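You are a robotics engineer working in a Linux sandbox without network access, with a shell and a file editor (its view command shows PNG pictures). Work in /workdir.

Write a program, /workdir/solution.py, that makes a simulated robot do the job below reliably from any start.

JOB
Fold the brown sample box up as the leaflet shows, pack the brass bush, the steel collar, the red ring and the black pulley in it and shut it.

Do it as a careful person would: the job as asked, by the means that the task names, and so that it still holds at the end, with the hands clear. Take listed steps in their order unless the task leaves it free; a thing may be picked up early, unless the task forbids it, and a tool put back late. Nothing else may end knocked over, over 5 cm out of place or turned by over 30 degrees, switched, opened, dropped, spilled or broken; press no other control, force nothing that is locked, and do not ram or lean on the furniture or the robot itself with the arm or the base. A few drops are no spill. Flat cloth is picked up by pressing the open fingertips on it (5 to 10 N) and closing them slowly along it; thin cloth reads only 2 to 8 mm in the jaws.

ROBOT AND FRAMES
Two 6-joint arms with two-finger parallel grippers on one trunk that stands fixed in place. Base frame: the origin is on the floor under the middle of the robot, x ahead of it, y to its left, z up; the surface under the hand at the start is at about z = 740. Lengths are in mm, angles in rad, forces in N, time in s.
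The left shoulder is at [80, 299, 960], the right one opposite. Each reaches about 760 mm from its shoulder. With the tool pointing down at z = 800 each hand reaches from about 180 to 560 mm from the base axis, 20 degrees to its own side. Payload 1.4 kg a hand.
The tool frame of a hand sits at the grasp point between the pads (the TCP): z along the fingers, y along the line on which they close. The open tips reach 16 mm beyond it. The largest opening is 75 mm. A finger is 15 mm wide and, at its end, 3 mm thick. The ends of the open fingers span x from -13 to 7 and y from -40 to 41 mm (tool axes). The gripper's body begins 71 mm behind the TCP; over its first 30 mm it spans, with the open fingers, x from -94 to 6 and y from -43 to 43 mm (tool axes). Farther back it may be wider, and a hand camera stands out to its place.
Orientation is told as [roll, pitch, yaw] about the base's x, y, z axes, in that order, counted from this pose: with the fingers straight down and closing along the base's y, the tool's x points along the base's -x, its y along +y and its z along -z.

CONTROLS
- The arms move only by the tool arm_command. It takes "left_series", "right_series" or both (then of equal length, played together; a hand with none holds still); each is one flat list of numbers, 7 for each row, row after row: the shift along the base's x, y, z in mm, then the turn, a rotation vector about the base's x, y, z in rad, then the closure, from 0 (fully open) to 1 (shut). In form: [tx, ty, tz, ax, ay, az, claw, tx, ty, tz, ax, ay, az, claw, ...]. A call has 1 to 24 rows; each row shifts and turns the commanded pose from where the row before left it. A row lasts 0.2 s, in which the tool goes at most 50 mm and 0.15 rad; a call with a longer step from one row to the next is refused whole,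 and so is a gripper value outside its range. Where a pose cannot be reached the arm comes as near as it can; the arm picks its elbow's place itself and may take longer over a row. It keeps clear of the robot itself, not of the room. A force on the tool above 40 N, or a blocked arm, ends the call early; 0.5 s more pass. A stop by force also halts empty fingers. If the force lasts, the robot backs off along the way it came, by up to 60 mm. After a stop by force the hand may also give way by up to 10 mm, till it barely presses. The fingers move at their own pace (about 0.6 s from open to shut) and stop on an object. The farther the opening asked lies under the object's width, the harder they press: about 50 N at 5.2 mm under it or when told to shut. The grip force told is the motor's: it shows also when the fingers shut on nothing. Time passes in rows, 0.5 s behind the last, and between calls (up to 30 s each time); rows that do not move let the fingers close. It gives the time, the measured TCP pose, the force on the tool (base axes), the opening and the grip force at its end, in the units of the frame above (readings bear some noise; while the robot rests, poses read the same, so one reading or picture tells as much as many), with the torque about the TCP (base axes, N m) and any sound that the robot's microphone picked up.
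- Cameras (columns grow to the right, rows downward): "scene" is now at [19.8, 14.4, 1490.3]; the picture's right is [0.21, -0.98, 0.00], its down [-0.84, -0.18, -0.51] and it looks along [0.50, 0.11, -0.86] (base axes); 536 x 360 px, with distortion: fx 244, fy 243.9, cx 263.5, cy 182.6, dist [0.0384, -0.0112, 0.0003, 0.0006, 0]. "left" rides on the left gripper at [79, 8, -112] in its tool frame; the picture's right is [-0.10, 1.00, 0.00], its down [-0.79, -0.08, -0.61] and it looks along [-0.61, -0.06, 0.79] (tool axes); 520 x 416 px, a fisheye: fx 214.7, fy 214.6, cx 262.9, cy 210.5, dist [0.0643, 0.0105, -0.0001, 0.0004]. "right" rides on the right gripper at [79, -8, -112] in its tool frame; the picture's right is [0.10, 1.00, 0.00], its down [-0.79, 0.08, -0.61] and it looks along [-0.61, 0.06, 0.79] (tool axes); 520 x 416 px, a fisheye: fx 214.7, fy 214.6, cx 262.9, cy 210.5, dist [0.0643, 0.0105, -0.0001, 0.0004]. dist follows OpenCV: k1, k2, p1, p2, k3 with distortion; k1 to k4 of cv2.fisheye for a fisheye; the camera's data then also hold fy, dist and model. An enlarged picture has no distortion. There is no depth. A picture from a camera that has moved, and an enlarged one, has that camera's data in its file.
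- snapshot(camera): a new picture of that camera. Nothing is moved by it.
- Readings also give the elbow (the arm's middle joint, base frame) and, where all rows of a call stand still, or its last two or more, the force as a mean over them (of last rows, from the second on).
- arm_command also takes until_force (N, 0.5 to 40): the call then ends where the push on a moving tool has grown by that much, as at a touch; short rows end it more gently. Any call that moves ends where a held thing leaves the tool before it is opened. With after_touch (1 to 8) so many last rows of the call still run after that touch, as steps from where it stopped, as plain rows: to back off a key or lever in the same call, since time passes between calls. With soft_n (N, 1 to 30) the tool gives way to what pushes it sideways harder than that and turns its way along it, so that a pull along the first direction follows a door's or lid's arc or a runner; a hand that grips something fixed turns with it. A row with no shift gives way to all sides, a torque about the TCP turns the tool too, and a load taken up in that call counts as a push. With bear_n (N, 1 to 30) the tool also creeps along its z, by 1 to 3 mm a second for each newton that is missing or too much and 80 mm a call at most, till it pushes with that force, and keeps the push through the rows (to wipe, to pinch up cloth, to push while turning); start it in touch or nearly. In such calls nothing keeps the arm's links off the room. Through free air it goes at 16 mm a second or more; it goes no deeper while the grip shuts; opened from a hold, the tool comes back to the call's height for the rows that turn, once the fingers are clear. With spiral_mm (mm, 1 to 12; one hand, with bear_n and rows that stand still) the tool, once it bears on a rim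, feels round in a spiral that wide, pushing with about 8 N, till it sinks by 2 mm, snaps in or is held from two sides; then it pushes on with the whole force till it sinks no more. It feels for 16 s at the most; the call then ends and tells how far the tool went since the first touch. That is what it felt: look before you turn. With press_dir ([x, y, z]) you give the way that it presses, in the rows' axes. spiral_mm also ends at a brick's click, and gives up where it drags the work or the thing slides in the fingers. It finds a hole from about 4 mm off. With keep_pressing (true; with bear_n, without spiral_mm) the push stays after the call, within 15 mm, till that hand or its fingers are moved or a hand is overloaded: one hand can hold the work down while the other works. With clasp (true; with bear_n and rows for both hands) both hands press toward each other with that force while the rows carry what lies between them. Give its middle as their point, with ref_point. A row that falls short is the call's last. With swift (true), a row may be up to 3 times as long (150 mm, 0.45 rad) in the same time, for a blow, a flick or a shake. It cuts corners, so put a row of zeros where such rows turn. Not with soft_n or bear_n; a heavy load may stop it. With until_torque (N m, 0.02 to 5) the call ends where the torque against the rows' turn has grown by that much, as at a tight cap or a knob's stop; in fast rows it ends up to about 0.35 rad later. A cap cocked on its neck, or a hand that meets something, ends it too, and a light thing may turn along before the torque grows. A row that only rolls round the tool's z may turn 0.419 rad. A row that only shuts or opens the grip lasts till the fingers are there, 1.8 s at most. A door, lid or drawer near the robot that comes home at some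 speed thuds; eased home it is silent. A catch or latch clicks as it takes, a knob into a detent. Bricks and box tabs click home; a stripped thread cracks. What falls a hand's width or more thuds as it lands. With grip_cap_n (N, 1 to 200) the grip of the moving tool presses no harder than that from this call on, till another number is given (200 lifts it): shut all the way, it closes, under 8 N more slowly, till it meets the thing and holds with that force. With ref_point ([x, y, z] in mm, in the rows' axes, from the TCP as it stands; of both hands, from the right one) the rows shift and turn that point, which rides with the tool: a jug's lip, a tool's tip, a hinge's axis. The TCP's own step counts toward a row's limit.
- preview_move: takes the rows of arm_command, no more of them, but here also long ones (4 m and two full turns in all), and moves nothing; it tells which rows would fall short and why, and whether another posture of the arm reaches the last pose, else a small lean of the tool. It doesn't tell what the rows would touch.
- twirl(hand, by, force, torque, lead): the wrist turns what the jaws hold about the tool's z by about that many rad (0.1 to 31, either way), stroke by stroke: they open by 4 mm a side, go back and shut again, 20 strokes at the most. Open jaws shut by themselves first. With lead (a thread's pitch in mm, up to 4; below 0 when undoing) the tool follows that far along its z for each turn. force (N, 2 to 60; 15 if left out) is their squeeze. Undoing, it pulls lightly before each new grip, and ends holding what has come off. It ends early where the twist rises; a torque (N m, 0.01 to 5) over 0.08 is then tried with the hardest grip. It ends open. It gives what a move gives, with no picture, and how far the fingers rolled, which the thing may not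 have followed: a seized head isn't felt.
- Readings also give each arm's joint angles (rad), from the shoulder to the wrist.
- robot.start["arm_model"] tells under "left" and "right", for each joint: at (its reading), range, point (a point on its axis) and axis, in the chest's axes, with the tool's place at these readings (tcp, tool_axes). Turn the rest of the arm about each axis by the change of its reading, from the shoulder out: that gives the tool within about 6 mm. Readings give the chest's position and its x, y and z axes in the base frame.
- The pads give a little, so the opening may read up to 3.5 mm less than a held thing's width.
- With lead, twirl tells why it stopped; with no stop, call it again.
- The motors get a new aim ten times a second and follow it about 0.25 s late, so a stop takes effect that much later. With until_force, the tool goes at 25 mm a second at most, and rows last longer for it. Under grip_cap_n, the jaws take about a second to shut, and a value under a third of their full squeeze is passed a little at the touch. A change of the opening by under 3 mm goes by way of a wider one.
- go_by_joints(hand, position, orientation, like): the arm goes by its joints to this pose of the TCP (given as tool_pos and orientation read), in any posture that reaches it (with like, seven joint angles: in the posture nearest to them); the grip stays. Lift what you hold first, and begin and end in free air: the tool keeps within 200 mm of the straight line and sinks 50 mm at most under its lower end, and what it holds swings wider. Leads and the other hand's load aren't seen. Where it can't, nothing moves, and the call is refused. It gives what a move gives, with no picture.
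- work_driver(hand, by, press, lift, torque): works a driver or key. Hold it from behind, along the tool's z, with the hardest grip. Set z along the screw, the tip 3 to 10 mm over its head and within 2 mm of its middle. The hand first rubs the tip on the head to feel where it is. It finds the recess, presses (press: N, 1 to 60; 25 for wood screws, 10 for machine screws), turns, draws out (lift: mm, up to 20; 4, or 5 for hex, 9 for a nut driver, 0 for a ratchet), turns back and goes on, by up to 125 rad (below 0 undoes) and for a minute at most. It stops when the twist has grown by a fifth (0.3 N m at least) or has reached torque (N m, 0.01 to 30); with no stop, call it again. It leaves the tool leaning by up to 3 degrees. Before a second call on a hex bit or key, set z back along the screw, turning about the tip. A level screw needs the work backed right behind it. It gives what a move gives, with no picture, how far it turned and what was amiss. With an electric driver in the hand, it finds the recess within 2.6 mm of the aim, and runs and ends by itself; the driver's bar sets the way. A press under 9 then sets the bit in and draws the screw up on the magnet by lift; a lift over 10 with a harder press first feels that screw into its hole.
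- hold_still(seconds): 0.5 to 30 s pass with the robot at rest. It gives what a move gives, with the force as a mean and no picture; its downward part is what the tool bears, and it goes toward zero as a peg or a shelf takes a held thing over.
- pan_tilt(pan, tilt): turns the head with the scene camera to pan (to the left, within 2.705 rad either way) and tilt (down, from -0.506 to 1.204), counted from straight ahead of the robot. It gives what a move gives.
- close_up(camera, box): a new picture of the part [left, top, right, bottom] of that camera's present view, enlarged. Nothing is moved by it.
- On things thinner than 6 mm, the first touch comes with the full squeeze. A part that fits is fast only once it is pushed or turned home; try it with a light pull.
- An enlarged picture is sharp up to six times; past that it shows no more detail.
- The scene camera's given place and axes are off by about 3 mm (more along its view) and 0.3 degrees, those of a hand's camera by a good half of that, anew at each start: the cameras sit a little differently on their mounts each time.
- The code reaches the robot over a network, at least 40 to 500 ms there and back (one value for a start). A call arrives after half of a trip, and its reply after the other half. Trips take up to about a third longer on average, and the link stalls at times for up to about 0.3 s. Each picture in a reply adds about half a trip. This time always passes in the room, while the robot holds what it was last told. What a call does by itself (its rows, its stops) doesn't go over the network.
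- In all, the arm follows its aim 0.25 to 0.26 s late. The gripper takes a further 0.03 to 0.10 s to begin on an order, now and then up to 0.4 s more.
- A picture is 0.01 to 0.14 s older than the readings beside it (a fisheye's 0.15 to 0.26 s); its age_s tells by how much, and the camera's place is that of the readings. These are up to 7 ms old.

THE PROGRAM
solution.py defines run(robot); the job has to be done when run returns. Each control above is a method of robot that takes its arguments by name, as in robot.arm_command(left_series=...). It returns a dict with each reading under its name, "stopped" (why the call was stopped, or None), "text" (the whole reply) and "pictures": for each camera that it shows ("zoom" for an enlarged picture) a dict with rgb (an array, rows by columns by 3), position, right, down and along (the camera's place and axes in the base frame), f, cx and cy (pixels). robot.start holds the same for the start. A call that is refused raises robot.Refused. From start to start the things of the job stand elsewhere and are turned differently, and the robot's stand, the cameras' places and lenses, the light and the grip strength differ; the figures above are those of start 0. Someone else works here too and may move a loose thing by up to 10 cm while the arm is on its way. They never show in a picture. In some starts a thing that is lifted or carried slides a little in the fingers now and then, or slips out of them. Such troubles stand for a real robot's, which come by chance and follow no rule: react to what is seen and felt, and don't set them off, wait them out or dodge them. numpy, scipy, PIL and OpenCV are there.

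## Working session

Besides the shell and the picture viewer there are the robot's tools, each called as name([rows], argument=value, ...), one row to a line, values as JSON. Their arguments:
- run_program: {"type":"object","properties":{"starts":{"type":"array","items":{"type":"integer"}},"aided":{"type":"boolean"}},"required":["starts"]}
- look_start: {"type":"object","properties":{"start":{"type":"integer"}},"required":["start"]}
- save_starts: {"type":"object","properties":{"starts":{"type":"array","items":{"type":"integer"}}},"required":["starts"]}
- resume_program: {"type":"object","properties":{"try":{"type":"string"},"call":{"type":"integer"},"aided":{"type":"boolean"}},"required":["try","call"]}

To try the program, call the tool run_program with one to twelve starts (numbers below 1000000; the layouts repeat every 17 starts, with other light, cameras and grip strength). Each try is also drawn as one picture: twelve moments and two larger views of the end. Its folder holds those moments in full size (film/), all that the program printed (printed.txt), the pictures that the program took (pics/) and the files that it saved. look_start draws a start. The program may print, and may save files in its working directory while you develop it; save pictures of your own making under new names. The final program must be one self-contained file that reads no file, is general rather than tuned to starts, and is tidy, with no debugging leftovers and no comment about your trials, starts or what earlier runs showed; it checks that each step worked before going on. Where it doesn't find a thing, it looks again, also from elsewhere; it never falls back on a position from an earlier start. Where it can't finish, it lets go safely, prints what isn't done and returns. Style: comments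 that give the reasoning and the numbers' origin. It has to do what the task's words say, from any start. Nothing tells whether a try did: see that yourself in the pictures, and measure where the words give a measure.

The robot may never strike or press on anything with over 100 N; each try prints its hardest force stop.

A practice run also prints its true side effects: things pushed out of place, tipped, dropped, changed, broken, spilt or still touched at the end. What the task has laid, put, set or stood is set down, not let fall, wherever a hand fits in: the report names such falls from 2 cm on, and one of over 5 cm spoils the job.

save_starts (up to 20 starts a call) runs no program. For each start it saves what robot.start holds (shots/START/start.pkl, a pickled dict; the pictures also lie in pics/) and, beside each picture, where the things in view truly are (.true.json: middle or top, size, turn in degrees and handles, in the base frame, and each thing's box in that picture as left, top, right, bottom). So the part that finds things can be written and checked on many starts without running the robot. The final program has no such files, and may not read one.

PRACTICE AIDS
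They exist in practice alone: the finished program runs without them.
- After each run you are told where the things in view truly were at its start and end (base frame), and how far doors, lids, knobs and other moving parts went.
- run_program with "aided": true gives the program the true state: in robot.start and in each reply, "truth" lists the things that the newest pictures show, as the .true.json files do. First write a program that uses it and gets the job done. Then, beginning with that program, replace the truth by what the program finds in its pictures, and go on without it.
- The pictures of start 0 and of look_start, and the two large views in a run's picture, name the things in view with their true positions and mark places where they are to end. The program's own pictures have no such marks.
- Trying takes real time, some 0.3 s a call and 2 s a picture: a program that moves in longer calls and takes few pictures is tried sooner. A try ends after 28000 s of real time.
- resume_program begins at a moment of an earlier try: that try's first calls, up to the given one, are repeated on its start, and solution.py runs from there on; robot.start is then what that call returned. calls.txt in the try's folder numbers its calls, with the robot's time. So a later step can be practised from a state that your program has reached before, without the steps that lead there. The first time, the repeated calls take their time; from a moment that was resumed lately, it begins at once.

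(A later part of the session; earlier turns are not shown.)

```bash
cd /workdir; cat dev/shut.py
```

```text
from parts import *

# ---------------------------------------------------------------- shutting


class Closer(Packer):
    """Shuts the lid. Its wings and flap rest some 13 degrees short of square, so each would land on a wall unless
    a finger holds it in while the lid comes down."""

    @property
    def inward(self):
        """The sign of u toward the robot."""
        return 1 if self.near == '+' else -1

    def in_lid(self, lid, u, s, depth):
        """A point that turns with the lid: u toward the robot, s from its crease, and so deep under it."""
        R, t = self.box.frames(back=90, lid=lid)['lid']
        return R @ [self.inward * u, PANELS['lid'].at[1] + s, depth] + t

    def astride(self, lid, roll, opening, force=2, twist=0, u=29):
        """Aim for the rear hand with one fingertip on the lid. Rolled, it has the other down beside the near wing.
        Twisted by 90 degrees, it has its camera toward the robot. Its wrist follows the lid from 38 degrees on."""
        across, along, under = self.box.frames(back=90, lid=max(lid, 38))['lid'][0].T
        near = self.inward * across
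        z = np.cos(rad(roll)) * under - np.sin(rad(roll)) * near
        R = np.c_[-along, np.cross(z, -along), z]
        side = np.sign(R[:, 1] @ near)
        return self.rig.aim(self.rear, self.in_lid(lid, u, 112, -2), R @ turn(Z, rad(twist * side)),
                            TIP - side * opening / 2 * Y, force * unit(under - Z), opening=opening)

    def rear_tips(self):
        """The rear hand's inner and outer fingertip: toward the robot, above the lid's crease, and forward of it."""
        rig, (R, t) = self.rig, self.box.frames(back=90, lid=0)['lid']
        tips = [(rig.where(self.rear, TIP + s * rig.width(self.rear) / 2 * Y)[0] - t) @ R for s in (-1, 1)]
        return sorted(((tip - PANELS['lid'].at) * [self.inward, 1, 1] for tip in tips), key=lambda tip: tip[0])

    def lid_reached(self):
        """The lid's angle as the fingertip on it tells."""
        _, up, forward = self.rear_tips()[0]
        return deg(np.arctan2(forward + 2, up))

    def lid_over(self):
        """With the lead hand holding the box, the rear hand pushes the back wall upright and the lid on to 32
        degrees, where the wings are just short of the side walls, and gets astride the lid's near edge."""
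        rig, lead, rear = self.rig, self.lead, self.rear
        c = Crease(rig, 'back', -X)
        rig.travel(rear, c.point(120, 215), c.tool(-25), opening=0, clear=215)
        self.believe(back=(self.box.angles['back'] - 3, 6))
        rig.look(rear)
        self.hold_front(self.middle, rear)
        c, back, lid = Crease(rig, 'back', -X, 29), self.box.angles['back'], self.box.angles['lid']
        rig.move({rear: [rig.aim(rear, c.point(*(polar(215, back + lid) + [15, 25])), c.tool(-45)),
                         rig.aim(rear, *self.on_lid(c, back, lid, 175, 12)[:2]),
                         rig.aim(rear, *self.on_lid(c, back, lid, off=6))]}, step=25)
        rig.move({rear: [rig.aim(rear, *self.on_lid(c, b, lid + 9, r, force=2))
                         for b, r in np.linspace((back, 124), (90, 112), 5)]}, step=15)
        rig.move({rear: [self.astride(a, 0, 0, twist=twist) for a, twist in np.linspace((14, 80), (24, 0), 5)]},
                 step=12)
        rig.move({rear: [self.astride(25, *way) for way in ((0, 25), (0, 50), (0, 75), (10, 75), (20, 75))]}, step=8)
        self.believe(back=(90, 1), lid=(25, 4), **{'back ear' + k: (90, 1) for k in '+-'})
        self.box.follow(rig.picture(rear))
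        rig.move({rear: [self.astride(26, *way) for way in ((22, 69), (23, 62), (24, 55))]}, step=8)
        rig.report(rear, 'lid', 'astride')
        # The lead hand rolls out from under the flap about its outer tip, which keeps the box from sliding off.
        f = Crease(rig, 'front', -X)
        rig.push(lead, [rig.aim(lead, f.point(CARD / 2, up), f.tool(tilt), f.tip(opening / 2), -f.out, opening=opening)
                        for up, tilt, opening in ((32, 0, 9), (34, -8, 20), (38, -28, 26), (40, -50, 26))],
                 step=8, spin=0.1)
        rig.move({rear: [self.astride(32, 24, 55)]}, step=8)

    def tuck_wings(self, half):
        """Each hand holds one wing `half` mm from the lid's middle (the side walls' faces are at 90) while the lid
        comes down. Tells whether they went in; if not, the lid is let back up."""
        rig, lead, rear = self.rig, self.lead, self.rear
        f = Crease(rig, 'front', -X)
        R, edge = f.tool(-50), TIP + [6, 0, -2]
        rig.move({lead: [rig.aim(lead, f.point(25, 62), R, opening=26),
                         rig.aim(lead, f.point(35, 105), R, opening=0)]}, step=15)
        self.believe(lid=(36, 4), **{'wing' + self.near: (108, 10)})
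        rig.move({lead: [rig.aim(lead, self.in_lid(36, -115, s, depth), R, edge)
                         for s, depth in ((140, 90), (110, 35), (110, 35))]})
        rig.learn_lag(lead)
        rig.look(lead)
        lid = self.box.angles['lid']
        rig.settle(lead, self.in_lid(lid, -108, 88, 22), R, edge, tries=1)
        rig.settle(lead, self.in_lid(lid, -half, 88, 22), R, edge, within=3)
        # The near wing's spring shoves the soft arm aside, so that is sent farther till its fingertip is there.
        u = 29
        for _ in range(3):
            out = self.rear_tips()[1][0] - half
            rig.report(rear, 'lid', 'far wing %.1f' % out)
            if out < 1.5:
                break
            u -= min(1.3 * out, 8)
            rig.move({rear: [self.astride(32, 24, 55, u=u)] * 2}, step=4)
        rig.move({lead: [rig.aim(lead, self.in_lid(a, -half, 88, 22), R, edge) for a in (46, 58)],
                  rear: [self.astride(a, 24, 55, u=u) for a in (46, 58)]}, step=6)
        lid = self.lid_reached()
        rig.report(rear, 'lid', 'wings in %.0f' % lid)
        away = [rig.aim(lead, self.in_lid(58, -112, s, depth), R, edge) for s, depth in ((88, 22), (180, 15))]
        rig.move({lead: away + [rig.aim(lead, f.point(25, 100), R)] * 3,
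                  rear: [self.astride(min(58, lid), *way) for way in ((21, 67), (15, 75))]}, step=20)
        self.believe(lid=(lid - 3, 5), **{'wing' + k: (89, 2) for k in '+-'})
        rig.learn_lag(lead)
        rig.look(lead)
        # A wing that stands on its side wall stops the lid at about 42 degrees.
        if self.box.angles['lid'] > 49:
            return True
        rig.move({rear: [self.astride(*way) for way in (
            (30, 15, 75), (26, 22, 69), (26, 23, 62), (26, 24, 55), (32, 24, 55))]}, step=8)
        return False

    def tuck_flap(self, over):
        """The lead hand bends the flap in to `over` degrees (it passes the front wall from 97 on) while the lid
        comes down. Tells whether it went in; if not, the lid is let back up."""
        rig, lead, rear = self.rig, self.lead, self.rear
        R, lid = Crease(rig, 'front', -X).tool(-55), self.box.angles['lid']
        # The rear hand's aim for 58 degrees holds the lid at what has just been seen.
        ahead = lid - 58

        def on_flap(lid, flap, r, force=0):
            A, t = self.box.frames(back=90, lid=lid, flap=flap)['flap']
            return A @ (PANELS['flap'].at + [-8 * self.inward, r, -CARD]) + t, R, TIP, force * A[:, 2]

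        rig.settle(lead, *on_flap(lid, 62, 28)[:2], tries=1)
        rig.move({lead: [rig.aim(lead, *on_flap(lid, flap, 27, force)) for flap, force in ((85, 1), (over, 3))]},
                 step=5)
        # The fingertip climbs the flap as that goes down, so that it stays over the front wall.
        for a, flap, r in ((68, over, 26), (73, over - 2, 24), (79, over - 7, 20)):
            rig.move({lead: [rig.aim(lead, *on_flap(a, flap, r, 3))], rear: [self.astride(a - ahead, 15, 75, 3)]},
                     step=4)
        rig.move({lead: [rig.aim(lead, on_flap(79, 101, 20)[0] - k * R[:, 2], R) for k in (10, 70, 70, 70)]}, step=15)
        self.believe(lid=(79, 4), flap=(92, 5))
        rig.look(lead)
        rig.move({rear: [self.astride(a, 15, 75, force) for a, force in ((84, 3), (90, 4))]}, step=5)
        # A flap that stands on the front wall stops the lid at about 73 degrees; it is not forced.
        if self.lid_reached() > 80:
            rig.move({rear: [self.astride(90, 15, 75, 9)]}, step=5)
            rig.wait(2)
        rig.report(rear, 'lid', 'pressed %.0f' % self.lid_reached())
        if self.lid_reached() > 83:
            return True
        rig.move({rear: [self.astride(a, 15, 75) for a in (73, 65, 58)],
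                  lead: [rig.aim(lead, Crease(rig, 'front', -X).point(25, 100), R)]}, step=8)
        self.believe(lid=(58, 5), flap=(78, 6))
        rig.look(lead)
        return False

    def regain_lid(self):
        """Put the hands back to where tuck_wings leaves them, at a lid whose wings are in already."""
        rig, f = self.rig, Crease(self.rig, 'front', -X)
        rig.travel(self.lead, f.point(25, 100), f.tool(-50), opening=0, clear=120)
        self.believe(lid=(self.box.angles['lid'], 10))
        rig.look(self.lead)
        lid = self.box.angles['lid']
        p, R, _ = self.astride(lid, 15, 75, 0)
        rig.travel(self.rear, p - 35 * R[:, 2], R, 0 * Z, 75, clear=190)
        rig.move({self.rear: [self.astride(lid, 15, 75)]}, step=6)


# ---------------------------------------------------------------- the job


class Job(Closer):
    """The leaflet's steps in their order. Each starts from what the pictures show, so it can be taken up again."""

    def __init__(self, rig):
        super().__init__(rig)
        # Whether the parts are out of the way, and how many mm the box may lie off the station.
        self.cleared, self.slack = False, 24

    def bring(self, crease=None):
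        """Have the box at the station, where the hands reach all of its creases. One that is to be pressed on
        has to lie over the bench, and so far out that the gripper clears the trunk."""
        pressed = crease is not None and crease[-1] == self.near and self.bend(crease) < 38
        self.station[0] = max(self.edge + (115 if crease else 88), 388)
        for _ in range(4):
            gap = self.gap(self.station)
            astray = np.hypot(*gap[:2]) > self.slack or abs(gap[2]) > self.slack / 240 or (
                pressed and Crease(self.rig, crease, Y).origin[0] < max(self.edge + 13, 286))
            self.slack = 24
            if astray and self.held_down:
                self.let_go(self.rear)
            if not self.cleared or np.hypot(*gap[:2]) > 50:
                self.clear_bench()
                self.cleared = True
            if not astray:
                return
            self.drag()
            self.park(*HANDS)
            self.rig.look('scene')
        raise Trouble('the box does not come to where the hands can work on it')

    def stand_up(self, hand, name, along=0):
        """Work on a panel till it is seen to stay up. From 38 degrees on a finger fits under it."""
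        for _ in range(10):
            if self.bend(name) > MOST - 5:
                return
            self.bring(name)
            (self.roll if self.bend(name) < 38 else self.overfold)(hand, name, along)
        raise Trouble(f'the {name} does not stay up')

    def sides(self):
        for k in (self.near, self.far):
            self.stand_up(self.lead, 'side' + k, 25)

    def ears(self):
        for name in (ear + k for ear in ('back ear', 'front ear') for k in (self.far, self.near)):
            for _ in range(3):
                if self.box.angles[name] > MOST - 7:
                    break
                self.bring()
                self.hold_down()
                self.fold_ear(name)
            else:
                raise Trouble(f'the {name} does not stay in')

    def front(self):
        self.hold_down()
        if self.box.angles['front'] < 15:
            self.raise_front()
        if self.bend('inner') < 38:
            self.fold_top()
        self.lock_front()
        self.let_go(self.rear)
        self.park(*HANDS)

    def wings(self):
        for name, along in (('wing' + self.near, 0), ('wing' + self.far, 0), ('flap', 30)):
            self.stand_up(self.rear, name, along)

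    def back(self):
        if self.box.angles['back'] + self.box.angles['lid'] < 8:
            self.lift_lid()
        else:
            self.hold_ears()
        self.raise_back()
        self.centre_box()

    def fill(self):
        """Pack the parts, and count them in a last look from above before the lid hides them."""
        self.pack()
        self.park(self.rear)
        view = self.peer_in()
        missing = [name for name in PARTS if not self.spot_part(view, name, self.places[name], (25, 25))]
        self.park(self.lead)
        if missing:
            self.survey(missing)
            if not all(map(self.packed, PARTS)):
                raise Trouble('not in the box: ' + ', '.join(missing))

    def shut(self):
        """Tuck the wings and then the flap in, farther at each attempt, and see that the lid stays down alone."""
        if self.box.angles['lid'] < 49:
            self.lid_over()
            if not any(self.tuck_wings(half) for half in (84, 80, 76)):
                raise Trouble('the wings do not go in')
        else:
            self.regain_lid()
        if not any(self.tuck_flap(over) for over in (117, 127, 137)):
            raise Trouble('the flap does not go in')
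        self.let_go(self.rear)
        self.believe(lid=(90, 5), flap=(89, 2))
        self.rig.look(self.lead)
        if self.box.angles['lid'] < 80:
            raise Trouble('the lid does not stay shut')
        self.park(*HANDS)

    def back_off(self, guesses):
        """After a mishap: let go of everything, draw the hands straight back, and see how things stand.
        The guesses are states that the creases may have sprung to."""
        rig = self.rig
        self.held_down, self.slack = False, 10
        with suppress(Trouble):
            self.recover()
        for hand in HANDS:
            point, R = rig.where(hand)
            if point[2] < TABLE + 160:
                with suppress(Trouble):
                    rig.push(hand, [rig.aim(hand, point, R)], step=10)
                with suppress(Trouble):
                    rig.push(hand, [(*rig.sent[hand], min(75, rig.width(hand) + 20))], grip_cap_n=200)
                    p, R = rig.sent[hand]
                    rig.push(hand, [(p - 55 * R[:, 2], R, None)], step=12)
        for hand in HANDS:
            with suppress(Trouble):
                self.park(hand)
        self.box.loosen(15, 0.08)
        with suppress(Trouble):
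            self.box.choose([rig.picture(camera) for camera in ('scene', *HANDS)], [{}, *guesses])

    def plan(self):
        """Each step with its name, and with the stages at which a mishap may leave it."""
        rolls = [dict(front=f, top=t, inner=i) for f, t, i in ((30, 5, 16), (45, 55, 25), (60, 60, 70), (88, 78, 102))]
        lids = [dict(back=b, lid=l, flap=f)
                for b, l, f in ((0, 0, 77), (28, 0, 77), (47, 22, 77), (88, 60, 80), (90, 90, 89))]
        return [('finding the box', self.find_box, []),
                ('raising the sides', self.sides, []),
                ('turning the ears in', self.ears, []),
                ('rolling the front wall in', self.front, rolls),
                ('raising the wings and the flap', self.wings, []),
                ('raising the back wall', self.back, lids[:2]),
                ('packing the parts', self.fill, []),
                ('shutting the lid', self.shut, lids[1:])]

    def do(self):
        """Give each step four attempts. Whatever goes wrong, the hands let go before anything else is done."""
        plan = self.plan()
        for index, (_, step, guesses) in enumerate(plan):
            for _ in range(4):
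                self.rig.say('== ' + step.__name__)
                try:
                    step()
                    break
                except Exception as mishap:
                    reason = str(mishap)
                    self.rig.note_mishap(mishap)
                    self.back_off(guesses)
            else:
                print(f'Stopped ({reason}). Not done: ' + ', '.join(what for what, _, _ in plan[index:]) + '.')
                return
        print('The box is folded, packed and shut.')
```

```bash
cd /workdir; cat dev/steps.py
```

```text
from rig import *

# ---------------------------------------------------------------- folding

# Folded card springs back to 0.56 of the angle at which it was held for some seconds. The board's thickness stops
# a fold at about 143 degrees, so a wall is bent nearly that far and then stays at 77.
KEPT, MOST = 0.56, 77.0
CREASE_MOMENT = 250.0   # N mm that a long crease resists with
WALL, STRIP, LID = (PANELS[name].width for name in ('front', 'top', 'lid'))


def polar(r, degrees):
    return r * np.array([np.cos(rad(degrees)), np.sin(rad(degrees))])


class Crease:
    """The upright plane across a crease whose parent lies on the bench, and a gripper that closes within it.

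    Points are (outward, up) from the crease. The gripper's tilt is in degrees, body inward positive. The hand
    camera is on the side `camera` along the crease, and the body may be pitched that way to gain reach.
    """

    def __init__(self, rig, name, camera, along=0, pitch=0):
        panel, (R, t) = PANELS[name], rig.box.frames()['floor']
        self.out, self.axis = R @ panel.out, R @ panel.axis
        x = self.axis * np.sign(self.axis @ camera)
        self.origin = R @ panel.at + t + along * x
        self.upright = turn(np.cross(Z, x), rad(pitch)) @ np.c_[x, np.cross(-Z, x), -Z]
        self.outer = np.sign(self.upright[:, 1] @ self.out)
        self.corner = 6 * min(1, pitch / 5)

    def point(self, outward, up):
        return self.origin + self.way(outward, up)

    def way(self, outward, up):
        return outward * self.out + up * Z

    def coordinates(self, point):
        return (point - self.origin) @ np.c_[self.out, Z]

    def tool(self, tilt):
        return turn(self.axis, rad(tilt)) @ self.upright

    def tip(self, outward):
        """The lowest corner of a fingertip that is so far outward of the gripper's middle."""
        return TIP + [self.corner, self.outer * outward, 0]


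class Folder:
    """Folds the blank into an open box.

    The `lead` hand is the one on the side of the front wall, the `rear` hand that on the side of the lid. Of two
    panels that come as a pair, the `near` one lies toward the robot.
    """

    def __init__(self, rig):
        self.rig, self.box = rig, rig.box
        self.held_down, self.slid_off = False, None

    # ------------------------------------------------------------ finding and moving the box

    def find_box(self):
        """Find the flat blank and the bench's edges. If a hand hides the blank or it is out of the picture,
        look again with the hands drawn back and the head turned."""
        rig, box = self.rig, self.box
        unknown = box.x, box.P
        for pan in (None, 0, 0.5, -0.5):
            if pan is not None:
                self.draw_back()
                rig.call('pan_tilt', pan=pan, tilt=1.0)
            box.x, box.P = (state.copy() for state in unknown)
            views = [rig.picture('scene')]
            box.search(views[0], (410, 0), 240, rad(np.arange(0, 360, 8)))
            share, count = box.fit(views[0], (6, 4, 3, 2))
            rig.say('found %.2f %d' % (share, count))
            if share > RECOGNISED and count > 30:
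                break
        else:
            raise Trouble('the flat box is not found')
        for hand in HANDS:
            views.append(rig.picture(hand))
            box.fit(views[-1])
        lid_right = np.cos(box.pose[2]) < 0
        self.lead, self.rear = HANDS if lid_right else HANDS[::-1]
        self.far, self.near = '-+' if lid_right else '+-'
        # The bench is green: its near edge is sought within 400 mm of the middle, its ends beyond x = 320.
        grid = np.mgrid[150:500:2, -800:801:8, :1].transpose(1, 2, 3, 0)[:, :, 0] + TABLE * Z
        bench = np.array([np.nan_to_num(view.sample(view.tint, view.project(grid))) < -0.18 for view in views])
        self.edge = grid[np.argmax(bench[0][:, 50:151].mean(1) > 0.25), 0, 0]
        self.ends = grid[0, bench.any(0)[85:].mean(0) > 0.5, 1][[0, -1]]
        # The box is worked on at a station, square to the robot. At x = 388 the near creases are just clear of
        # the trunk and the far ones in reach; 132 mm to the side, each hand has its half of the blank before it.
        self.middle = np.array([max(self.edge + 88, 388.), 0, np.pi if lid_right else 0])
        self.station = self.middle + 132 * self.own(self.lead)

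    @staticmethod
    def own(hand):
        """The direction toward a hand's own side."""
        return Y if hand == 'left' else -Y

    def on_box(self, u, v, z, pose=None):
        """A point given from the middle of the box's floor and from the bench's top."""
        pose = self.box.pose if pose is None else pose
        return np.array([*pose[:2], TABLE]) + turn(Z, pose[2]) @ [u, v, z]

    def gap(self, goal):
        """Shift and turn from the box's place to another."""
        gap = goal - self.box.pose
        return np.r_[gap[:2], (gap[2] + np.pi) % (2 * np.pi) - np.pi]

    def believe(self, **angles):
        """Tell the tracker the (angle, spread) at which a move should have left some creases."""
        for name, (angle, spread) in angles.items():
            self.box.set_angle(name, angle, spread)
        self.box.loosen(5, 0.03)

    def park(self, *hands):
        """Take hands out of the other's way, and higher than the half-raised lid."""
        self.rig.move({h: self.rig.route(h, 290 * X + 320 * self.own(h) + 900 * Z, DOWN, clear=130) for h in hands})

    def draw_back(self, x=340, y=300, lean=40):
        """Lean both hands back: they then hide little from the head, and their cameras look over the bench."""
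        self.rig.move({h: self.rig.route(h, x * X + y * self.own(h) + 920 * Z, leaning(0, lean, 180),
                                         opening=75, clear=175) for h in HANDS}, grip_cap_n=200)

    def drag(self):
        """Slide the box to the station under both hands' shut fingertips, which press on it with 6 N each.
        They grip card twice as well as the bench does; its friction takes a pull of about 3 N from each."""
        rig, box = self.rig, self.box
        u = np.clip((390 - box.pose[0]) / np.cos(box.pose[2]), -55, 55) * (box.angles['side' + self.near] < 15)
        # The hand cameras point at the robot and would meet its body from fingertips nearer than x = 295.
        spots = {h: next(((u, v) for v in row if self.on_box(u, v, 0)[0] > 295), (u, row[-1])) for h, row in (
            (self.lead, (-140, -105) if box.angles['front'] < 15 else (25,)), (self.rear, (230, 200, 170)))}
        # Inside the box the gripper has to stand nearly upright to clear the walls.
        tools = {h: leaning(0, 10 if spots[h][1] == 25 else 25, 90 * self.own(h)[1]) for h in HANDS}

        def aims(z, pose=None, force=None):
            return {h: rig.aim(h, self.on_box(*spots[h], z, pose), tools[h], force=force and force(h)) for h in HANDS}

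        def pull(h):
            return 3.3 * unit(self.on_box(*spots[h], 0, self.station) - self.on_box(*spots[h], 0)) - 6 * Z

        for _ in range(3):
            before = box.pose.copy()
            rig.move({h: rig.route(h, self.on_box(*spots[h], 30), tools[h], opening=0) for h in HANDS})
            for h in (self.lead, self.rear):
                rig.learn_lag(h)
                rig.look(h)
            if np.hypot(*(box.pose - before)[:2]) < 20:
                break
        rig.move({h: [a] for h, a in aims(12).items()}, step=12)
        rig.move({h: [a] for h, a in aims(CARD, force=lambda h: -6 * Z).items()}, step=4)
        for _ in range(3):
            start, gap = box.pose.copy(), self.gap(self.station)
            if np.hypot(*gap[:2]) < 7 and abs(gap[2]) < 0.03:
                break
            before = np.array([rig.where(h)[0] for h in HANDS])
            way = [aims(CARD, start + gap * k, pull) for k in np.linspace(0, 1, 5)]
            rig.move({h: [a[h] for a in way] for h in HANDS}, step=15)
            # The box has gone with the fingertips, unless one has slid on the card: a look tells.
            after = np.array([rig.where(h)[0] for h in HANDS])
            old, new = before[0] - before[1], after[0] - after[1]
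            spin = np.arctan2(np.cross(old, new)[2], old @ new)
            centre = after.mean(0) + turn(Z, spin) @ (self.on_box(0, 0, 0) - before.mean(0))
            box.forget(np.arange(3), [*centre[:2], start[2] + spin], [6, 6, 0.03])
            rig.look(self.lead)
            spots = {h: ((rig.where(h)[0] - self.on_box(0, 0, 0)) @ turn(Z, box.pose[2]))[:2] for h in HANDS}
        rig.move({h: [aims(CARD, force=lambda h: -3 * Z)[h], aims(50)[h]] for h in HANDS}, step=15)
        box.loosen(15, 0.03)

    def hold_down(self):
        """The rear hand presses on the lid: 16 N give more friction than the lead hand's folds push with."""
        rig, hand = self.rig, self.rear
        if self.held_down:
            return
        R = leaning(0, 25, 90 * self.own(hand)[1])
        rig.travel(hand, self.on_box(0, 240, 30), R, opening=0)
        rig.look(hand)
        spot = self.on_box(0, 240, CARD)
        rig.move({hand: [rig.aim(hand, spot + 9 * Z, R)]}, step=12)
        rig.move({hand: [rig.aim(hand, spot, R, force=-4 * Z)]}, step=4)
        rig.move({hand: [rig.aim(hand, spot, R, force=-16 * Z)]}, step=12)
        self.held_down = True

    def let_go(self, hand):
        """Ease a pressing hand off before it rises, so that it does not flick the box away."""
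        rig, (point, R) = self.rig, self.rig.where(hand)
        self.held_down = False
        rig.move({hand: [rig.aim(hand, point, R, force=-3 * Z), rig.aim(hand, point + 40 * Z, R)]}, step=20)

    # ------------------------------------------------------------ raising a panel that lies flat

    def across(self, hand, name, poses, along=0, steepest=lambda pitch: 90):
        """The way of standing over a crease that reaches all (outward, up, tilt) with the least pitch.
        A tilt counts only up to the steepest that is going to be used at that pitch."""
        lengthwise = name[-1] in '+-'
        # At the front the fingers' broad backs have to clear the ears, which takes some pitch.
        pitches = (0, 10, 20, 30, 38)[2 * (name == 'inner'):]
        # The box wanders by a centimetre or so under the hand, and may be brought back to the station.
        for shifts, spare in (([-12 * X, 12 * X, self.gap(self.station) * [1, 1, 0]], 0.06), ([-4 * X, 4 * X], 0.06),
                              ([0 * X], 0.04), ([0 * X], 0.01)):
            for pitch in pitches:
                how = dict(camera=self.own(hand) if lengthwise else -X, along=along, pitch=pitch)
                c = Crease(self.rig, name, **how)
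                if self.rig.reaches(hand, ((c.point(r, z) + shift, c.tool(min(tilt, steepest(pitch))))
                                           for r, z, tilt in poses for shift in shifts), spare):
                    return how
        raise Trouble(f'the {hand} hand does not reach the {name}')

    def bend(self, name):
        """A panel's angle; that of the inner wall counts from the front wall, across the top strip."""
        angles = self.box.angles
        return angles[name] + (angles['top'] if name == 'inner' else 0)

    @staticmethod
    def span(name):
        """From the crease to the free edge; the inner wall is taken between its tabs."""
        return 47 if name == 'inner' else PANELS[name].width

    def expect(self, name, angle, spread=10):
        """Like `believe`, for an angle as `bend` counts it."""
        if name == 'inner':
            # Of the two creases beside the narrow top strip, the inner one takes nearly all of such a fold.
            self.box.set_angle('top', angle / 8, 3)
            angle *= 7 / 8
        self.believe(**{name: (angle, spread)})

    def roll(self, hand, name, along=0, tilts=(16, 48), goal=44):
        """No finger gets under card that lies flat. So one fingertip holds the parent panel down, the other pad
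        squeezes the panel's edge, and the hand rocks over the first tip. Each stroke starts from what the last
        one left, till the panel stays at `goal`. The tilts are those for a flat and for a lifted panel."""
        rig, rest, width = self.rig, max(0, self.bend(name)), self.span(name)
        # Seen from above, a few degrees look like a dozen; a pad that has slid off the edge tells better.
        flat = rest < (16 if self.slid_off == name else 4)
        if flat:
            # The pad has only the card's 3 mm to bite on: that takes a hard squeeze and a short stroke, with the
            # inner tip as far from the crease as the 75 mm jaws allow. It presses enough not to slide.
            inside, strokes, tilt, press, squeeze = min(66 - width, 22), 1, tilts[0], 23, 15 - 2 * (name == 'inner')
        else:
            inside, strokes, tilt, press, squeeze = 5 + 6 * (name == 'inner'), 3, tilts[1], 13, 12
        opening = inside + width + 9
        # Before its first look from there, a stretched arm may hang 2 cm lower than is thought.
        hover = max(polar(width, rest)[1] + 22, 32)

        def steepest(pitch):
            """Pitched and tilted too far, the hand would stand on its camera."""
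            return 66 - 0.8 * pitch

        how = self.across(hand, name, [(20, max(hover, 60), -3), (20, 0, -3), (-5, 10, tilt)], along, steepest)
        c = Crease(rig, name, **how)
        rig.travel(hand, c.point(-inside, hover), c.tool(-3), c.tip(-opening / 2), opening)
        rig.look(hand)
        if abs(self.bend(name) - rest) > 6 or flat and self.bend(name) > 6 and self.slid_off != name:
            return
        c, self.slid_off = Crease(rig, name, **how), None
        tilt = min(tilt, steepest(how['pitch']))

        def on_tip(a, w, press=0, moment=0, up=CARD / 2, opening=None):
            """Aim with the inner tip on its spot, at a tilt and with the jaws w mm apart."""
            return rig.aim(hand, c.point(-inside, up), c.tool(a), c.tip(-w / 2), -press * Z, moment * c.axis, opening)

        def squeezed(a):
            """Opening and fold at a tilt, with the edge sticking to the pad."""
            meets = np.arcsin(min(1, (inside * np.sin(rad(a)) + polar(width, rest)[1] + CARD) / width))
            return inside * np.cos(rad(a)) + width * np.cos(meets), a + deg(meets)

        # At a tilt of -3 degrees the outer tip is a card's thickness lower than the inner one.
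        rig.settle(hand, c.point(-inside, 10), c.tool(-3), c.tip(-opening / 2))
        rig.move({hand: [on_tip(-3, opening, 4, -100)]}, step=3)
        for _ in range(strokes):
            span = squeezed(-3)[0]
            rig.move({hand: [on_tip(-3, opening, 8, -100)]}, step=20)
            try:
                # A moment brings the outer tip down on the bench too; it is eased till that tip slides to the edge.
                for moment in (-650, -300, 0, 250) if flat else (-100,):
                    rig.move({hand: [on_tip(-3, span, min(press, 20), moment)]}, step=20)
                    rig.grip(hand, span - 8 if flat else 0, grip_cap_n=10)
< truncated lines 278-463 >
...- 90), c.tip(0)

        if np.linalg.norm(rig.where(hand)[0] - c.origin) > 120:
            front = self.box.angles['front']
            rig.travel(hand, *pose(front, front + self.bend('inner'), 70), 22, 110)
        rig.look(hand)
        c, front = Crease(rig, 'front', **how), self.box.angles['front']
        heading = front + self.bend('inner')
        rig.settle(hand, *pose(front, heading, 20), tries=1)
        rig.settle(hand, *pose(front, heading, -2))
        # A squeeze of 22 N straightens the inner crease, yet lets the tips give where they overlap the outer one.
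        rig.grip(hand, 0, grip_cap_n=22)
        rig.report(hand, 'front', 'pinched')
        if not 1 < rig.width(hand) < 9:
            raise Trouble('the inner wall is not between the fingers')
        # The hand leans in while it lays the front wall back, and learns on the way how hard that wall resists.
        resists = 4
        for front, heading in ((32, 80), (30, 97), (26, 112), (18, 114), (12, 114), (12, 114)):
            point, R, at = pose(front, heading)
            force = c.way(*polar(-3, front) + polar(resists, front - 90))
            rig.push(hand, [rig.aim(hand, point, R, at, force, 280 * c.axis)] * 2, step=8, spin=0.1)
            outward, up = c.coordinates(rig.where(hand, at)[0])
            resists += 1 + np.clip(0.15 * (deg(np.arctan2(up, outward)) - front), -2, 1.5)
        rig.wait(3)
        rig.report(hand, 'front', 'top held')
        rig.push(hand, [rig.aim(hand, *pose(26, 95, 4))], step=12)
        rig.grip(hand, 35)
        rig.move({hand: [rig.aim(hand, *pose(26, 95, 85))]}, step=20, grip_cap_n=200)
        self.believe(front=(26, 10), top=(48, 12), inner=(15, 3))
        rig.look(hand)

    def both_tips(self, c, *way):
        """Lead the fingertips through a series of (inner tip, outer tip, inward force, downward force) at the
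        front crease; tells where the two are then."""
        rig, hand, aims = self.rig, self.lead, []
        for inner, outer, inward, down in way:
            line = np.subtract(outer, inner)
            opening, tilt = np.hypot(*line), deg(np.arctan2(line[1], line[0]))
            # Once the jaws are narrow, the inward force acts at the outer tip, which adds a moment.
            aims.append(rig.aim(hand, c.point(*inner), c.tool(tilt), c.tip(-opening / 2), c.way(-inward, -down),
                                inward * line[1] * (opening < 50) * c.axis, opening))
        rig.push(hand, aims, step=6, spin=0.08)
        rig.report(hand, 'front', '%s %s' % (np.round(np.r_[way[-1]]), c.coordinates(rig.where(hand, c.tip(-rig.width(hand) / 2))[0])))
        return [c.coordinates(rig.where(hand, c.tip(s * rig.width(hand) / 2))[0]) for s in (-1, 1)]

    def roll_in(self, how):
        """Roll the inner wall in over the front ears. One fingertip leads it; the other keeps the front upright.
        Returns the front crease as it lies then."""
        rig, hand, wide = self.rig, self.lead, polar(62, -30)

        def on_wall(front, bend):
            """A point on the inner wall's outer face, 32 mm from its crease."""
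            heading = front + bend
            return polar(WALL, front) + polar(STRIP, heading - 15) + polar(32, heading) + polar(CARD / 2, heading - 90)

        c, front = Crease(rig, 'front', **how), self.box.angles['front']
        rig.travel(hand, c.point(*on_wall(front - 12, self.bend('inner'))), c.tool(-30), c.tip(-31), 62, 130)
        rig.look(hand)
        c, front = Crease(rig, 'front', **how), self.box.angles['front']
        self.both_tips(c, *[(on_wall(f, bend), on_wall(f, bend) + wide, *polar(1 + (f - front) / 15, f + bend - 75))
                            for f, bend in np.linspace((front, self.bend('inner') + 4), (74, 96), 5)])
        # The sides lean out, so the ears' corners stand some 6 mm too high. Pressing on them rights the sides.
        self.both_tips(c, ((-29, 52), (-29, 52) + wide, 1.5, 6))
        self.both_tips(c, ((-29, 48), (-29, 48) + wide, 0.5, 12))
        self.both_tips(c, *[((-30, 48), outer, 1 + k, 9 - k) for k, outer in enumerate(((16, 23), (9, 26), (2, 29)))])
        # That has dragged the ears far in, where they prop the wall up. Each time it is eased they spring back,
        # till it dips 10 mm under the walls' tops. The outer tip pushes just enough to stay at the front crease.
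        inward = 4
        for load in (10, 12, 13, 14, 16, 18, 20):
            if load in (12, 14, 18):
                # The wall's spring may have slid the box from under the holding hand.
                self.believe(front=(82, 6), top=(86, 4), inner=(22, 6), **{'side' + k: (88, 3) for k in '+-'},
                             **{'front ear' + k: (95, 10) for k in '+-'})
                self.box.follow(rig.picture(hand))
                c = Crease(rig, 'front', **how)
            for lift in (0, 3, 6):
                inner, outer = self.both_tips(c, ((-28, 57 + lift), (2, 35 + lift), inward, 0.5))
                inward = np.clip(inward + 0.35 * (outer[0] - CARD / 2), 2, 8)
                if inner[1] > 55.5:
                    break
            if self.both_tips(c, ((-30, 46), (2, 28), inward - 1, load))[0][1] < 39:
                break
        else:
            raise Trouble('the inner wall does not go down over the ears')
        arc = [(-5, 49.5) + polar(31, 180 + dip) + polar(CARD / 2, 90 + dip) for dip in (30, 42, 55)]
        self.both_tips(c, *[(tip, (3, min(26, tip[1])), 1.5, 4) for tip in arc])
        return c

    def seat_tabs(self, c):
        """Squeeze the foot of the double wall shut, then slide the pads down it under a lighter squeeze, harder
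        and harder but short of the robot's stop at 40 N. Tells whether the tabs have clicked into their slots."""
        rig, hand, clicks = self.rig, self.lead, self.rig.clicks
        load = 4
        for _ in range(4):
            # The pads drag on the card: the load is raised till the tips are 13 mm over the floor.
            above = self.both_tips(c, ((-24, 12), (4, 12), 0, load))[0][1] - 13
            load += np.clip(0.4 * above, -4, 3)
            if abs(above) < 3.5:
                break
        rig.push(hand, [rig.aim(hand, c.point(-3, 12), c.tool(0), opening=0)], step=5)
        rig.push(hand, [(*rig.sent[hand], 0)])
        place = rig.where(hand)[0]
        for force in (8, 20, 26, 30, 33):
            # Two walls and an ear are 9 mm thick; jaws that stay wider have not got the wall shut.
            if rig.clicks > clicks or rig.width(hand) > 11:
                break
            rig.push(hand, [rig.aim(hand, place, c.tool(0), force=-force * Z)], step=8, grip_cap_n=20)
            rig.wait(1)
            rig.report(hand, 'front', 'drag %d %.1f' % (force, (rig.where(hand)[0] - c.origin)[2]))
        rig.push(hand, [rig.aim(hand, rig.where(hand)[0], c.tool(0), force=-2 * Z)], step=15)
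        rig.push(hand, [rig.aim(hand, c.point(-8, 14), c.tool(0), opening=28)], step=3, grip_cap_n=200)
        return rig.clicks > clicks

    def lock_front(self):
        """Roll the inner wall in, unless it hangs inside already, and lock it with its tabs."""
        rig, hand = self.rig, self.lead
        how = self.across(hand, 'front', [(75, 70, -30), (10, 55, -30), (-3, 5, 0)])
        if self.bend('inner') < 150:
            c = self.roll_in(how)
        else:
            c = Crease(rig, 'front', **how)
            rig.travel(hand, c.point(-10, 75), c.tool(0), opening=45, clear=90)
            rig.look(hand)
            c = Crease(rig, 'front', **how)
            rig.move({hand: [rig.aim(hand, c.point(-12, 20), c.tool(0))]}, step=10)
        if not any(self.seat_tabs(c) for _ in range(4)):
            raise Trouble('the tabs do not click into their slots')
        rig.push(hand, [rig.aim(hand, c.point(-3, 90), c.tool(0))], step=20)
        # The locked wall holds the sides and the ears square.
        self.believe(top=(80, 1), inner=(100, 1),
                     **{name: (89.5, 1) for name in ('front', 'side+', 'side-', 'front ear+', 'front ear-')})
        rig.look(hand)

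    # ------------------------------------------------------------ the back wall

    def over_floor(self, swung):
        """The lead hand's tool over the floor: at 0 it closes along the back crease with its camera to the front,
        at 1 it has swung round a quarter turn and leans out of the lid's way."""
        front, side = deg(self.box.pose[2]) - 90, self.own(self.lead)[1]
        return turn(Y, rad(-12 * swung)) @ leaning(front - 180 + side * 90 * swung, 15 + 25 * swung, front)

    def hold_ears(self):
        """The back ears spring out over the back wall and would wedge it. The lead hand's open fingers draw both
        in, and their tips then stand on the floor, which holds the box down as well."""
        rig, hand = self.rig, self.lead
        rig.travel(hand, self.on_box(0, 108, 70), self.over_floor(0), opening=75, clear=80)
        rig.look(hand)
        R = self.over_floor(0)
        # The tips go down 33 mm behind the back crease, and from there forward, 10 mm over the card.
        rig.settle(hand, self.on_box(0, 110, 50), R, tries=1)
        rig.settle(hand, self.on_box(0, 110, 13 + 33 * np.tan(rad(self.box.angles['back']))), R, tries=1)
        rig.settle(hand, self.on_box(0, 52, 13), R)
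        spot = self.on_box(0, 52, CARD)
        rig.move({hand: [rig.aim(hand, spot, R, force=-4 * Z)]}, step=4)
        rig.move({hand: [rig.aim(hand, spot, R, force=-12 * Z)]}, step=10)

    def lift_lid(self):
        """Lift the lid by its flap, far enough for a finger to get under it once it has sprung back."""
        rig, hand = self.rig, self.rear
        how = self.across(hand, 'flap', [(0, 25, 0), (-60, 140, 25)])
        r = self.take_hold(hand, 'flap', how, 0)
        if r is None:
            raise Trouble('the flap is not between the fingers')
        c = Crease(rig, 'back', **how)

        def at(back, lid, flap, outward=0, up=0, r=r):
            place = polar(WALL, back) + polar(LID, back + lid) + polar(r, back + lid + flap)
            return rig.aim(hand, c.point(*place), c.tool(back + lid + flap - 90), c.tip(0), c.way(outward, up))

        rig.push(hand, [at(0, 0, 90, 2, -6)], step=8)
        self.hold_ears()
        # A pull of 2 N along the lid keeps its own crease from taking the fold.
        for back, lid, flap in ((3, 3, 85), (12, 8, 78), (22, 10, 74), (33, 10, 72)):
            pull = polar(2, back + lid) + polar(2, back + lid + 90)
            rig.move({hand: [at(back, lid, flap, *pull)]}, step=12, spin=0.1)
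        rig.wait(2)
        rig.move({hand: [at(22, 6, 76), at(14, 3, 80)]}, step=15)
        rig.grip(hand, 40)
        rig.move({hand: [at(14, 3, 80, r=70)]}, step=20)
        self.believe(back=(13, 5), lid=(4, 4), **{'back ear' + k: (112, 6) for k in '+-'})
        rig.look(hand)

    @staticmethod
    def on_lid(c, back, lid, r=128, off=0, force=0):
        """Pose and force for the rear hand's shut fingertips on the lid's outer face, r mm from its crease."""
        place = polar(WALL, back) + polar(r, back + lid) + polar(CARD + off, back + lid - 90)
        # Under a low lid the fingers' sloping back carries its corner, so the tips stay that much below it.
        place += polar((LID - r) * np.tan(rad(max(0, 50 - back - lid))), back + lid - 90)
        return c.point(*place), c.tool(-50), TIP, c.way(*polar(force, back + lid + 80))

    def raise_back(self):
        """Push the back wall upright by the lid, which bends by 6 to 8 degrees under the push. Both then sink
        back together, far enough to pack the box from above."""
        rig, lead, rear = self.rig, self.lead, self.rear
        c, back, lid = Crease(rig, 'back', -X), self.box.angles['back'], self.box.angles['lid']
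        if back + lid < 8:
            raise Trouble('the lid does not stay off the bench')
        corner = polar(WALL, back) + polar(LID, back + lid)
        rig.travel(rear, c.point(*(corner + [30, -10])), c.tool(-50), opening=0, clear=corner[1] + 60)
        rig.move({rear: [rig.aim(rear, *self.on_lid(c, back, lid, off=3))]}, step=12)
        for b in np.linspace(back, 48, 4)[1:]:
            rig.move({rear: [rig.aim(rear, *self.on_lid(c, b, lid + 6, force=2))]}, step=15)
        # From here on the back wall itself keeps the ears in, and the lead hand has to make way for the lid.
        spot = rig.where(lead)[0]
        rig.move({lead: [rig.aim(lead, spot, self.over_floor(0), force=-10 * Z, opening=0)]})
        rig.grip(lead, 0)
        rig.move({lead: [rig.aim(lead, spot, self.over_floor(k), force=-10 * Z) for k in np.linspace(0, 1, 7)]})
        for b in (60, 72, 84):
            rig.move({rear: [rig.aim(rear, *self.on_lid(c, b, lid + 8, force=2))]}, step=15)
        rig.report(rear, 'lid', 'up')
        rig.wait(2)
        rig.move({rear: [rig.aim(rear, *self.on_lid(c, b, lid, off=off))
                         for b, off in ((75, 0), (60, 0), (45, 10), (42, 40))]}, step=25)
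        self.believe(back=(40, 6), lid=(1, 2), **{'back ear' + k: (85, 3) for k in '+-'})
        self.park(rear)
        rig.look('scene')

    def centre_box(self):
        """The lead hand, still on the floor, slides the box to where both hands reach into it, and lets go."""
        rig, hand = self.rig, self.lead
        (point, R), shift = rig.where(hand), self.gap(self.middle) * [1, 1, 0]
        rig.move({hand: [rig.aim(hand, point + k * shift, R, force=2.5 * unit(shift) - 7 * Z)
                         for k in (0, 0.5, 1)]}, step=15)
        self.box.forget(np.arange(2), self.box.pose[:2] + (rig.where(hand)[0] - point)[:2], [5, 5])
        self.box.loosen(0, 0.08)
        self.let_go(hand)
        self.park(hand)
        rig.look('scene')

    def hold_front(self, goal, camera):
        """The lead hand takes the box by its double wall and holds it down. If the box is well off a goal, the
        hand first slides it there and a camera checks on that."""
        rig, hand = self.rig, self.lead
        c = Crease(rig, 'front', -X)
        rig.travel(hand, c.point(-3, 80), c.tool(0), opening=30, clear=90)
        rig.look(hand)
        c = Crease(rig, 'front', -X)
        rig.settle(hand, c.point(-3, 62), c.tool(0), tries=1)
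        rig.move({hand: [rig.aim(hand, c.point(-3, 32), c.tool(0))]}, step=12)
        rig.grip(hand, 0)
        rig.report(hand, 'front', 'pinched')
        if not 5 < rig.width(hand) < 12:
            raise Trouble('the front wall is not between the fingers')
        gap = self.gap(goal)
        if np.hypot(*gap[:2]) > 28 or abs(gap[2]) > 0.13:
            self.box.forget(np.arange(3), self.box.pose + gap, [8, 8, 0.06])
            c = Crease(rig, 'front', -X)
            rig.push(hand, [rig.aim(hand, c.point(-3, 32), c.tool(0), force=2 * unit(gap * [1, 1, 0]))] * 3,
                     step=12, spin=0.06)
            rig.look(camera)
            c = Crease(rig, 'front', -X)
        rig.push(hand, [rig.aim(hand, c.point(-3, 32), c.tool(0), force=-5 * Z)], step=8)
```

```bash
cd /workdir; cat dev/rig.py
```

```text
import re
import time
from contextlib import suppress
from core import *

# ---------------------------------------------------------------- moving

# N mm per rad: a joint's torque over the angle by which it trails its aim. At the tool that is about 0.35 N a mm,
# so steps of 4 mm a row meet a surface gently, and forces are set by aiming beyond it.
STIFFNESS = np.array([80, 80, 80, 10, 10, 10]) * 1e3
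FELL_SHORT = r'(left|right) hand out of reach.*?\(row (\d+): .*?short by ([\d.]+) mm and ([\d.]+) rad'


class Trouble(Exception):
    """A move or a step did not go as planned."""


def leaning(yaw, lean=0, toward=0):
    """Tool turned by yaw about the vertical, its body then leant toward a compass direction (all degrees)."""
    return from_vector(rad(lean) * turn(Z, rad(toward)) @ Y) @ turn(Z, rad(yaw)) @ DOWN


class Rig:
    """The robot, with what has been seen of its errors and of the box.

    Poses are true ones; an aim is what has to be sent for one: (TCP, tool axes, opening or None to keep it).
    """

    def __init__(self, robot):
        self.robot, self.reply = robot, robot.start
        chest = np.array(robot.start['chest position'])
        self.chains = {h: Chain(robot.start['arm_model'][h], chest) for h in HANDS}
        self.box = Tracker(self.chains)
        self.sent = {h: read_pose(self.reply, h) for h in HANDS}
        self.opening = {h: 75. for h in HANDS}
        self.lag = {h: np.zeros(6) for h in HANDS}
        self.clicks = 0

    def call(self, name, **arguments):
        """Use one of the robot's controls; keeps its readings and counts the clicks that it has heard."""
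        try:
            reply = getattr(self.robot, name)(**arguments)
        except self.robot.Refused as refusal:
            raise Trouble(str(refusal))
        self.reply = {**self.reply, **reply}
        self.clicks += sum(line.count('click') for line in re.findall(r'heard:.*', reply['text']))
        return reply

    def joints(self, hand):
        """The joint angles at which the arm's model agrees with the tool's reading."""
        read = np.array(self.reply[hand + '_joint angles'])[Chain.USED]
        return self.chains[hand].inverse(*read_pose(self.reply, hand), read)[0]

    def width(self, hand):
        return self.reply[hand + '_grip_width']

    def where(self, hand, at=TIP):
        """True place of a point of the tool, and the tool's true axes."""
        p, R = self.chains[hand].forward(self.joints(hand) + self.box.offsets(hand))[:2]
        return p + R @ at, R

    def touched(self, hand, at):
        """A point of the tool stands on the bench; under a light load it reads 1.5 mm too deep."""
        point = self.where(hand, at)[0]
        points, axes = self.chains[hand].forward(self.joints(hand) + self.box.offsets(hand))[2:]
        self.box.feel(hand, np.cross(axes, point - points)[:, 2], TABLE - 1.5 - point[2])

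    def picture(self, camera):
        """A new picture, as a View."""
        # A hand camera's picture is up to 0.26 s old: it must not date from the end of the last move.
        time.sleep(0.3)
        picture = self.call('snapshot', camera=camera)['pictures'][camera]
        return self.box.view(picture, camera, self.joints(camera) if camera in HANDS else None)

    def look(self, camera):
        """Bring the box up to date from a new picture; the head camera helps where a hand's has lost it."""
        for eye in (camera, 'scene', camera):
            if self.box.follow(self.picture(eye)) > RECOGNISED and eye == camera:
                return
        raise Trouble('the box is not recognised')

    def solve(self, hand, point, R, at=TIP):
        """True joint angles that put the tool point `at` on `point`; None where there are none."""
        now = self.joints(hand)
        for seed in (now, np.r_[now[:5], 0]):
            q, miss = self.chains[hand].inverse(point - R @ at, R, seed, self.box.offsets(hand))
            if miss < 1:
                return q

    def reaches(self, hand, poses, spare=0.06):
        """Whether all (point, R) are within reach with `spare` rad left in each joint for sag and pushing."""
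        low, high = self.chains[hand].range.T + self.box.offsets(hand)
        solutions = (self.solve(hand, *pose) for pose in poses)
        return all(q is not None and (q > low + spare).all() and (q < high - spare).all() for q in solutions)

    def aim(self, hand, point, R, at=TIP, force=None, moment=0, opening=None):
        """The pose to send so that the tool point `at` truly comes to `point` and exerts a force (N) and a
        moment (N mm) there: the joints are springs, so each is sent its torque's worth beyond the place."""
        chain, q = self.chains[hand], self.solve(hand, point, R, at)
        if q is None:
            raise Trouble(f'the {hand} hand does not reach {np.round(point)}')
        if force is not None:
            points, axes = chain.forward(q)[2:]
            q = q + (axes * (np.cross(point - points, force) + moment)).sum(1) / STIFFNESS
        return *chain.forward(q - self.box.offsets(hand) + self.lag[hand])[:2], opening

    def steps(self, hand, way, step, spin):
        """A way cut into aims that lie at most `step` mm and `spin` rad apart."""
        (p, R), opening, aims = self.sent[hand], self.opening[hand], []
        for p1, R1, opening1 in way:
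            opening1 = opening if opening1 is None else opening1
            swing = to_vector(R1 @ R.T)
            n = int(max(1, np.ceil(np.linalg.norm(p1 - p) / step), np.ceil(np.linalg.norm(swing) / spin)))
            # The fingers open in step with the way, but shut in one go: only that gives their full squeeze.
            first = min(opening1, max(opening, self.width(hand))) if opening1 > opening else opening1
            aims += [(p + k * (p1 - p), from_vector(k * swing) @ R, first + k * (opening1 - first))
                     for k in np.arange(1, n + 1) / n]
            p, R, opening = p1, R1, opening1
        return aims

    def rows(self, hand, aims):
        """Aims as the flat series of arm_command."""
        before = [self.sent[hand], *aims]
        return [float(x) for (p1, R1, opening), (p, R, *_) in zip(aims, before)
                for x in (*p1 - p, *to_vector(R1 @ R.T), np.clip(1 - opening / 75, 0, 1))]

    def move(self, ways, step=45, spin=0.14, **options):
        """Send each hand along its way, a list of aims, by at most `step` mm and `spin` rad a row
        (the robot takes 50 mm, 0.15 rad and 24 rows a call)."""
        shortfalls = 0
        while any(ways.values()):
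            ways = {h: self.steps(h, way or [(*self.sent[h], None)], step, spin) for h, way in ways.items()}
            count = min(24, max(map(len, ways.values())))
            part = {h: (way + way[-1:] * count)[:count] for h, way in ways.items()}
            reply = self.call('arm_command', **{h + '_series': self.rows(h, part[h]) for h in ways}, **options)
            short = {h: (int(row), float(mm), float(angle))
                     for h, row, mm, angle in re.findall(FELL_SHORT, reply['text'])}
            # A row that falls short is the call's last, and the aim stays at the nearest pose within reach.
            count = min([count] + [row for row, _, _ in short.values()])
            for h in ways:
                (p, R, self.opening[h]), (p1, R1) = part[h][count - 1], read_pose(reply, h)
                _, mm, angle = short.get(h, (0, 0, 0))
                self.sent[h] = p + mm * unit(p1 - p), from_vector(angle * unit(to_vector(R1 @ R.T))) @ R
            if 'commanded pose is now the measured' in reply['text']:
                # A stop takes the load off both arms; one that only holds the work down has to bear on it again.
                aims, self.sent = self.sent, {h: read_pose(reply, h) for h in HANDS}
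                for h in HANDS:
                    if h not in ways and np.linalg.norm(aims[h][0] - self.sent[h][0]) > 3:
                        self.push(h, [(*aims[h], None)], step=6)
            # Aims lie beyond their poses by the load's worth, and ways through the air have room to spare.
            shortfalls += bool(short)
            if reply['stopped'] or shortfalls > 12 or any(mm > (25 if step > 30 else 8) or angle > 0.15
                                                          for _, mm, angle in short.values()):
                raise Trouble(reply['stopped'] or 'a pose was out of reach')
            ways = {h: way[count:] for h, way in ways.items()}

    def meets_body(self, hand, point, R, at):
        """Whether the robot would refuse to press down at a pose because the hand comes too near its trunk."""
        way = self.route(hand, point + 50 * Z, R, at, 75)[:-2] + [self.aim(hand, point, R, at, -4 * Z, opening=75)]
        rows = self.rows(hand, self.steps(hand, way, np.inf, np.inf))
        return "robot's body" in self.call('preview_move', **{hand + '_series': rows})['text']

    def push(self, hand, way, **options):
        """A move on which card may spring out of the jaws: that stops the robot, but here it is no loss."""
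        for _ in range(4):
            try:
                return self.move({hand: way}, **options)
            except Trouble as trouble:
                if 'left the tool' not in str(trouble):
                    raise
                way = way[-1:]

    def wait(self, seconds):
        self.call('hold_still', seconds=seconds)

    def grip(self, hand, opening, **options):
        self.move({hand: [(*self.sent[hand], opening)]}, **options)

    def route(self, hand, point, R, at=TIP, opening=None, clear=70):
        """Aims that take the hand up till its tips are `clear` mm over the bench, across and down to a pose.
        The way across is straight in the joints, so that no joint meets its end on it."""
        chain, now = self.chains[hand], self.joints(hand)
        level = TABLE + clear + (chain.forward(now + self.lag[hand])[0] - self.where(hand, 0 * Z)[0])[2]

        def raised(p, R):
            return p + Z * max(0, level - (p + R @ TIP)[2]), R

        goal = self.aim(hand, point, R, at, opening=opening)
        first = chain.inverse(*raised(*self.sent[hand]), now)[0]
        last = chain.inverse(*raised(*goal[:2]), self.solve(hand, point, R, at))[0]
        count = int(abs(last - first).max() / 0.4) + 2
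        way = [(*raised(*chain.forward(q)[:2]), None) for q in np.linspace(first, last, count)]
        # The goal is repeated for two rows, in which the arm comes to rest.
        return way[:-1] + [(*way[-1][:2], opening)] + [goal] * 3

    def learn_lag(self, hand):
        """In free air the gap between the aim and the reading is sag and friction; later aims allow for it."""
        q = self.joints(hand)
        self.lag[hand] = self.chains[hand].inverse(*self.sent[hand], q)[0] - q

    def travel(self, hand, point, R, at=TIP, opening=None, clear=70):
        """Go to a pose in free air by way of `route`."""
        self.move({hand: self.route(hand, point, R, at, opening, clear)}, grip_cap_n=200)
        self.learn_lag(hand)

    def settle(self, hand, point, R, at=TIP, within=1.5, tries=2):
        """Go the last bit to a pose in free air and work off what sag and friction leave of the way."""
        for _ in range(tries):
            self.move({hand: [self.aim(hand, point, R, at)] * 2}, step=15)
            self.learn_lag(hand)
            if np.linalg.norm(self.where(hand, at)[0] - point) < within:
                break
```

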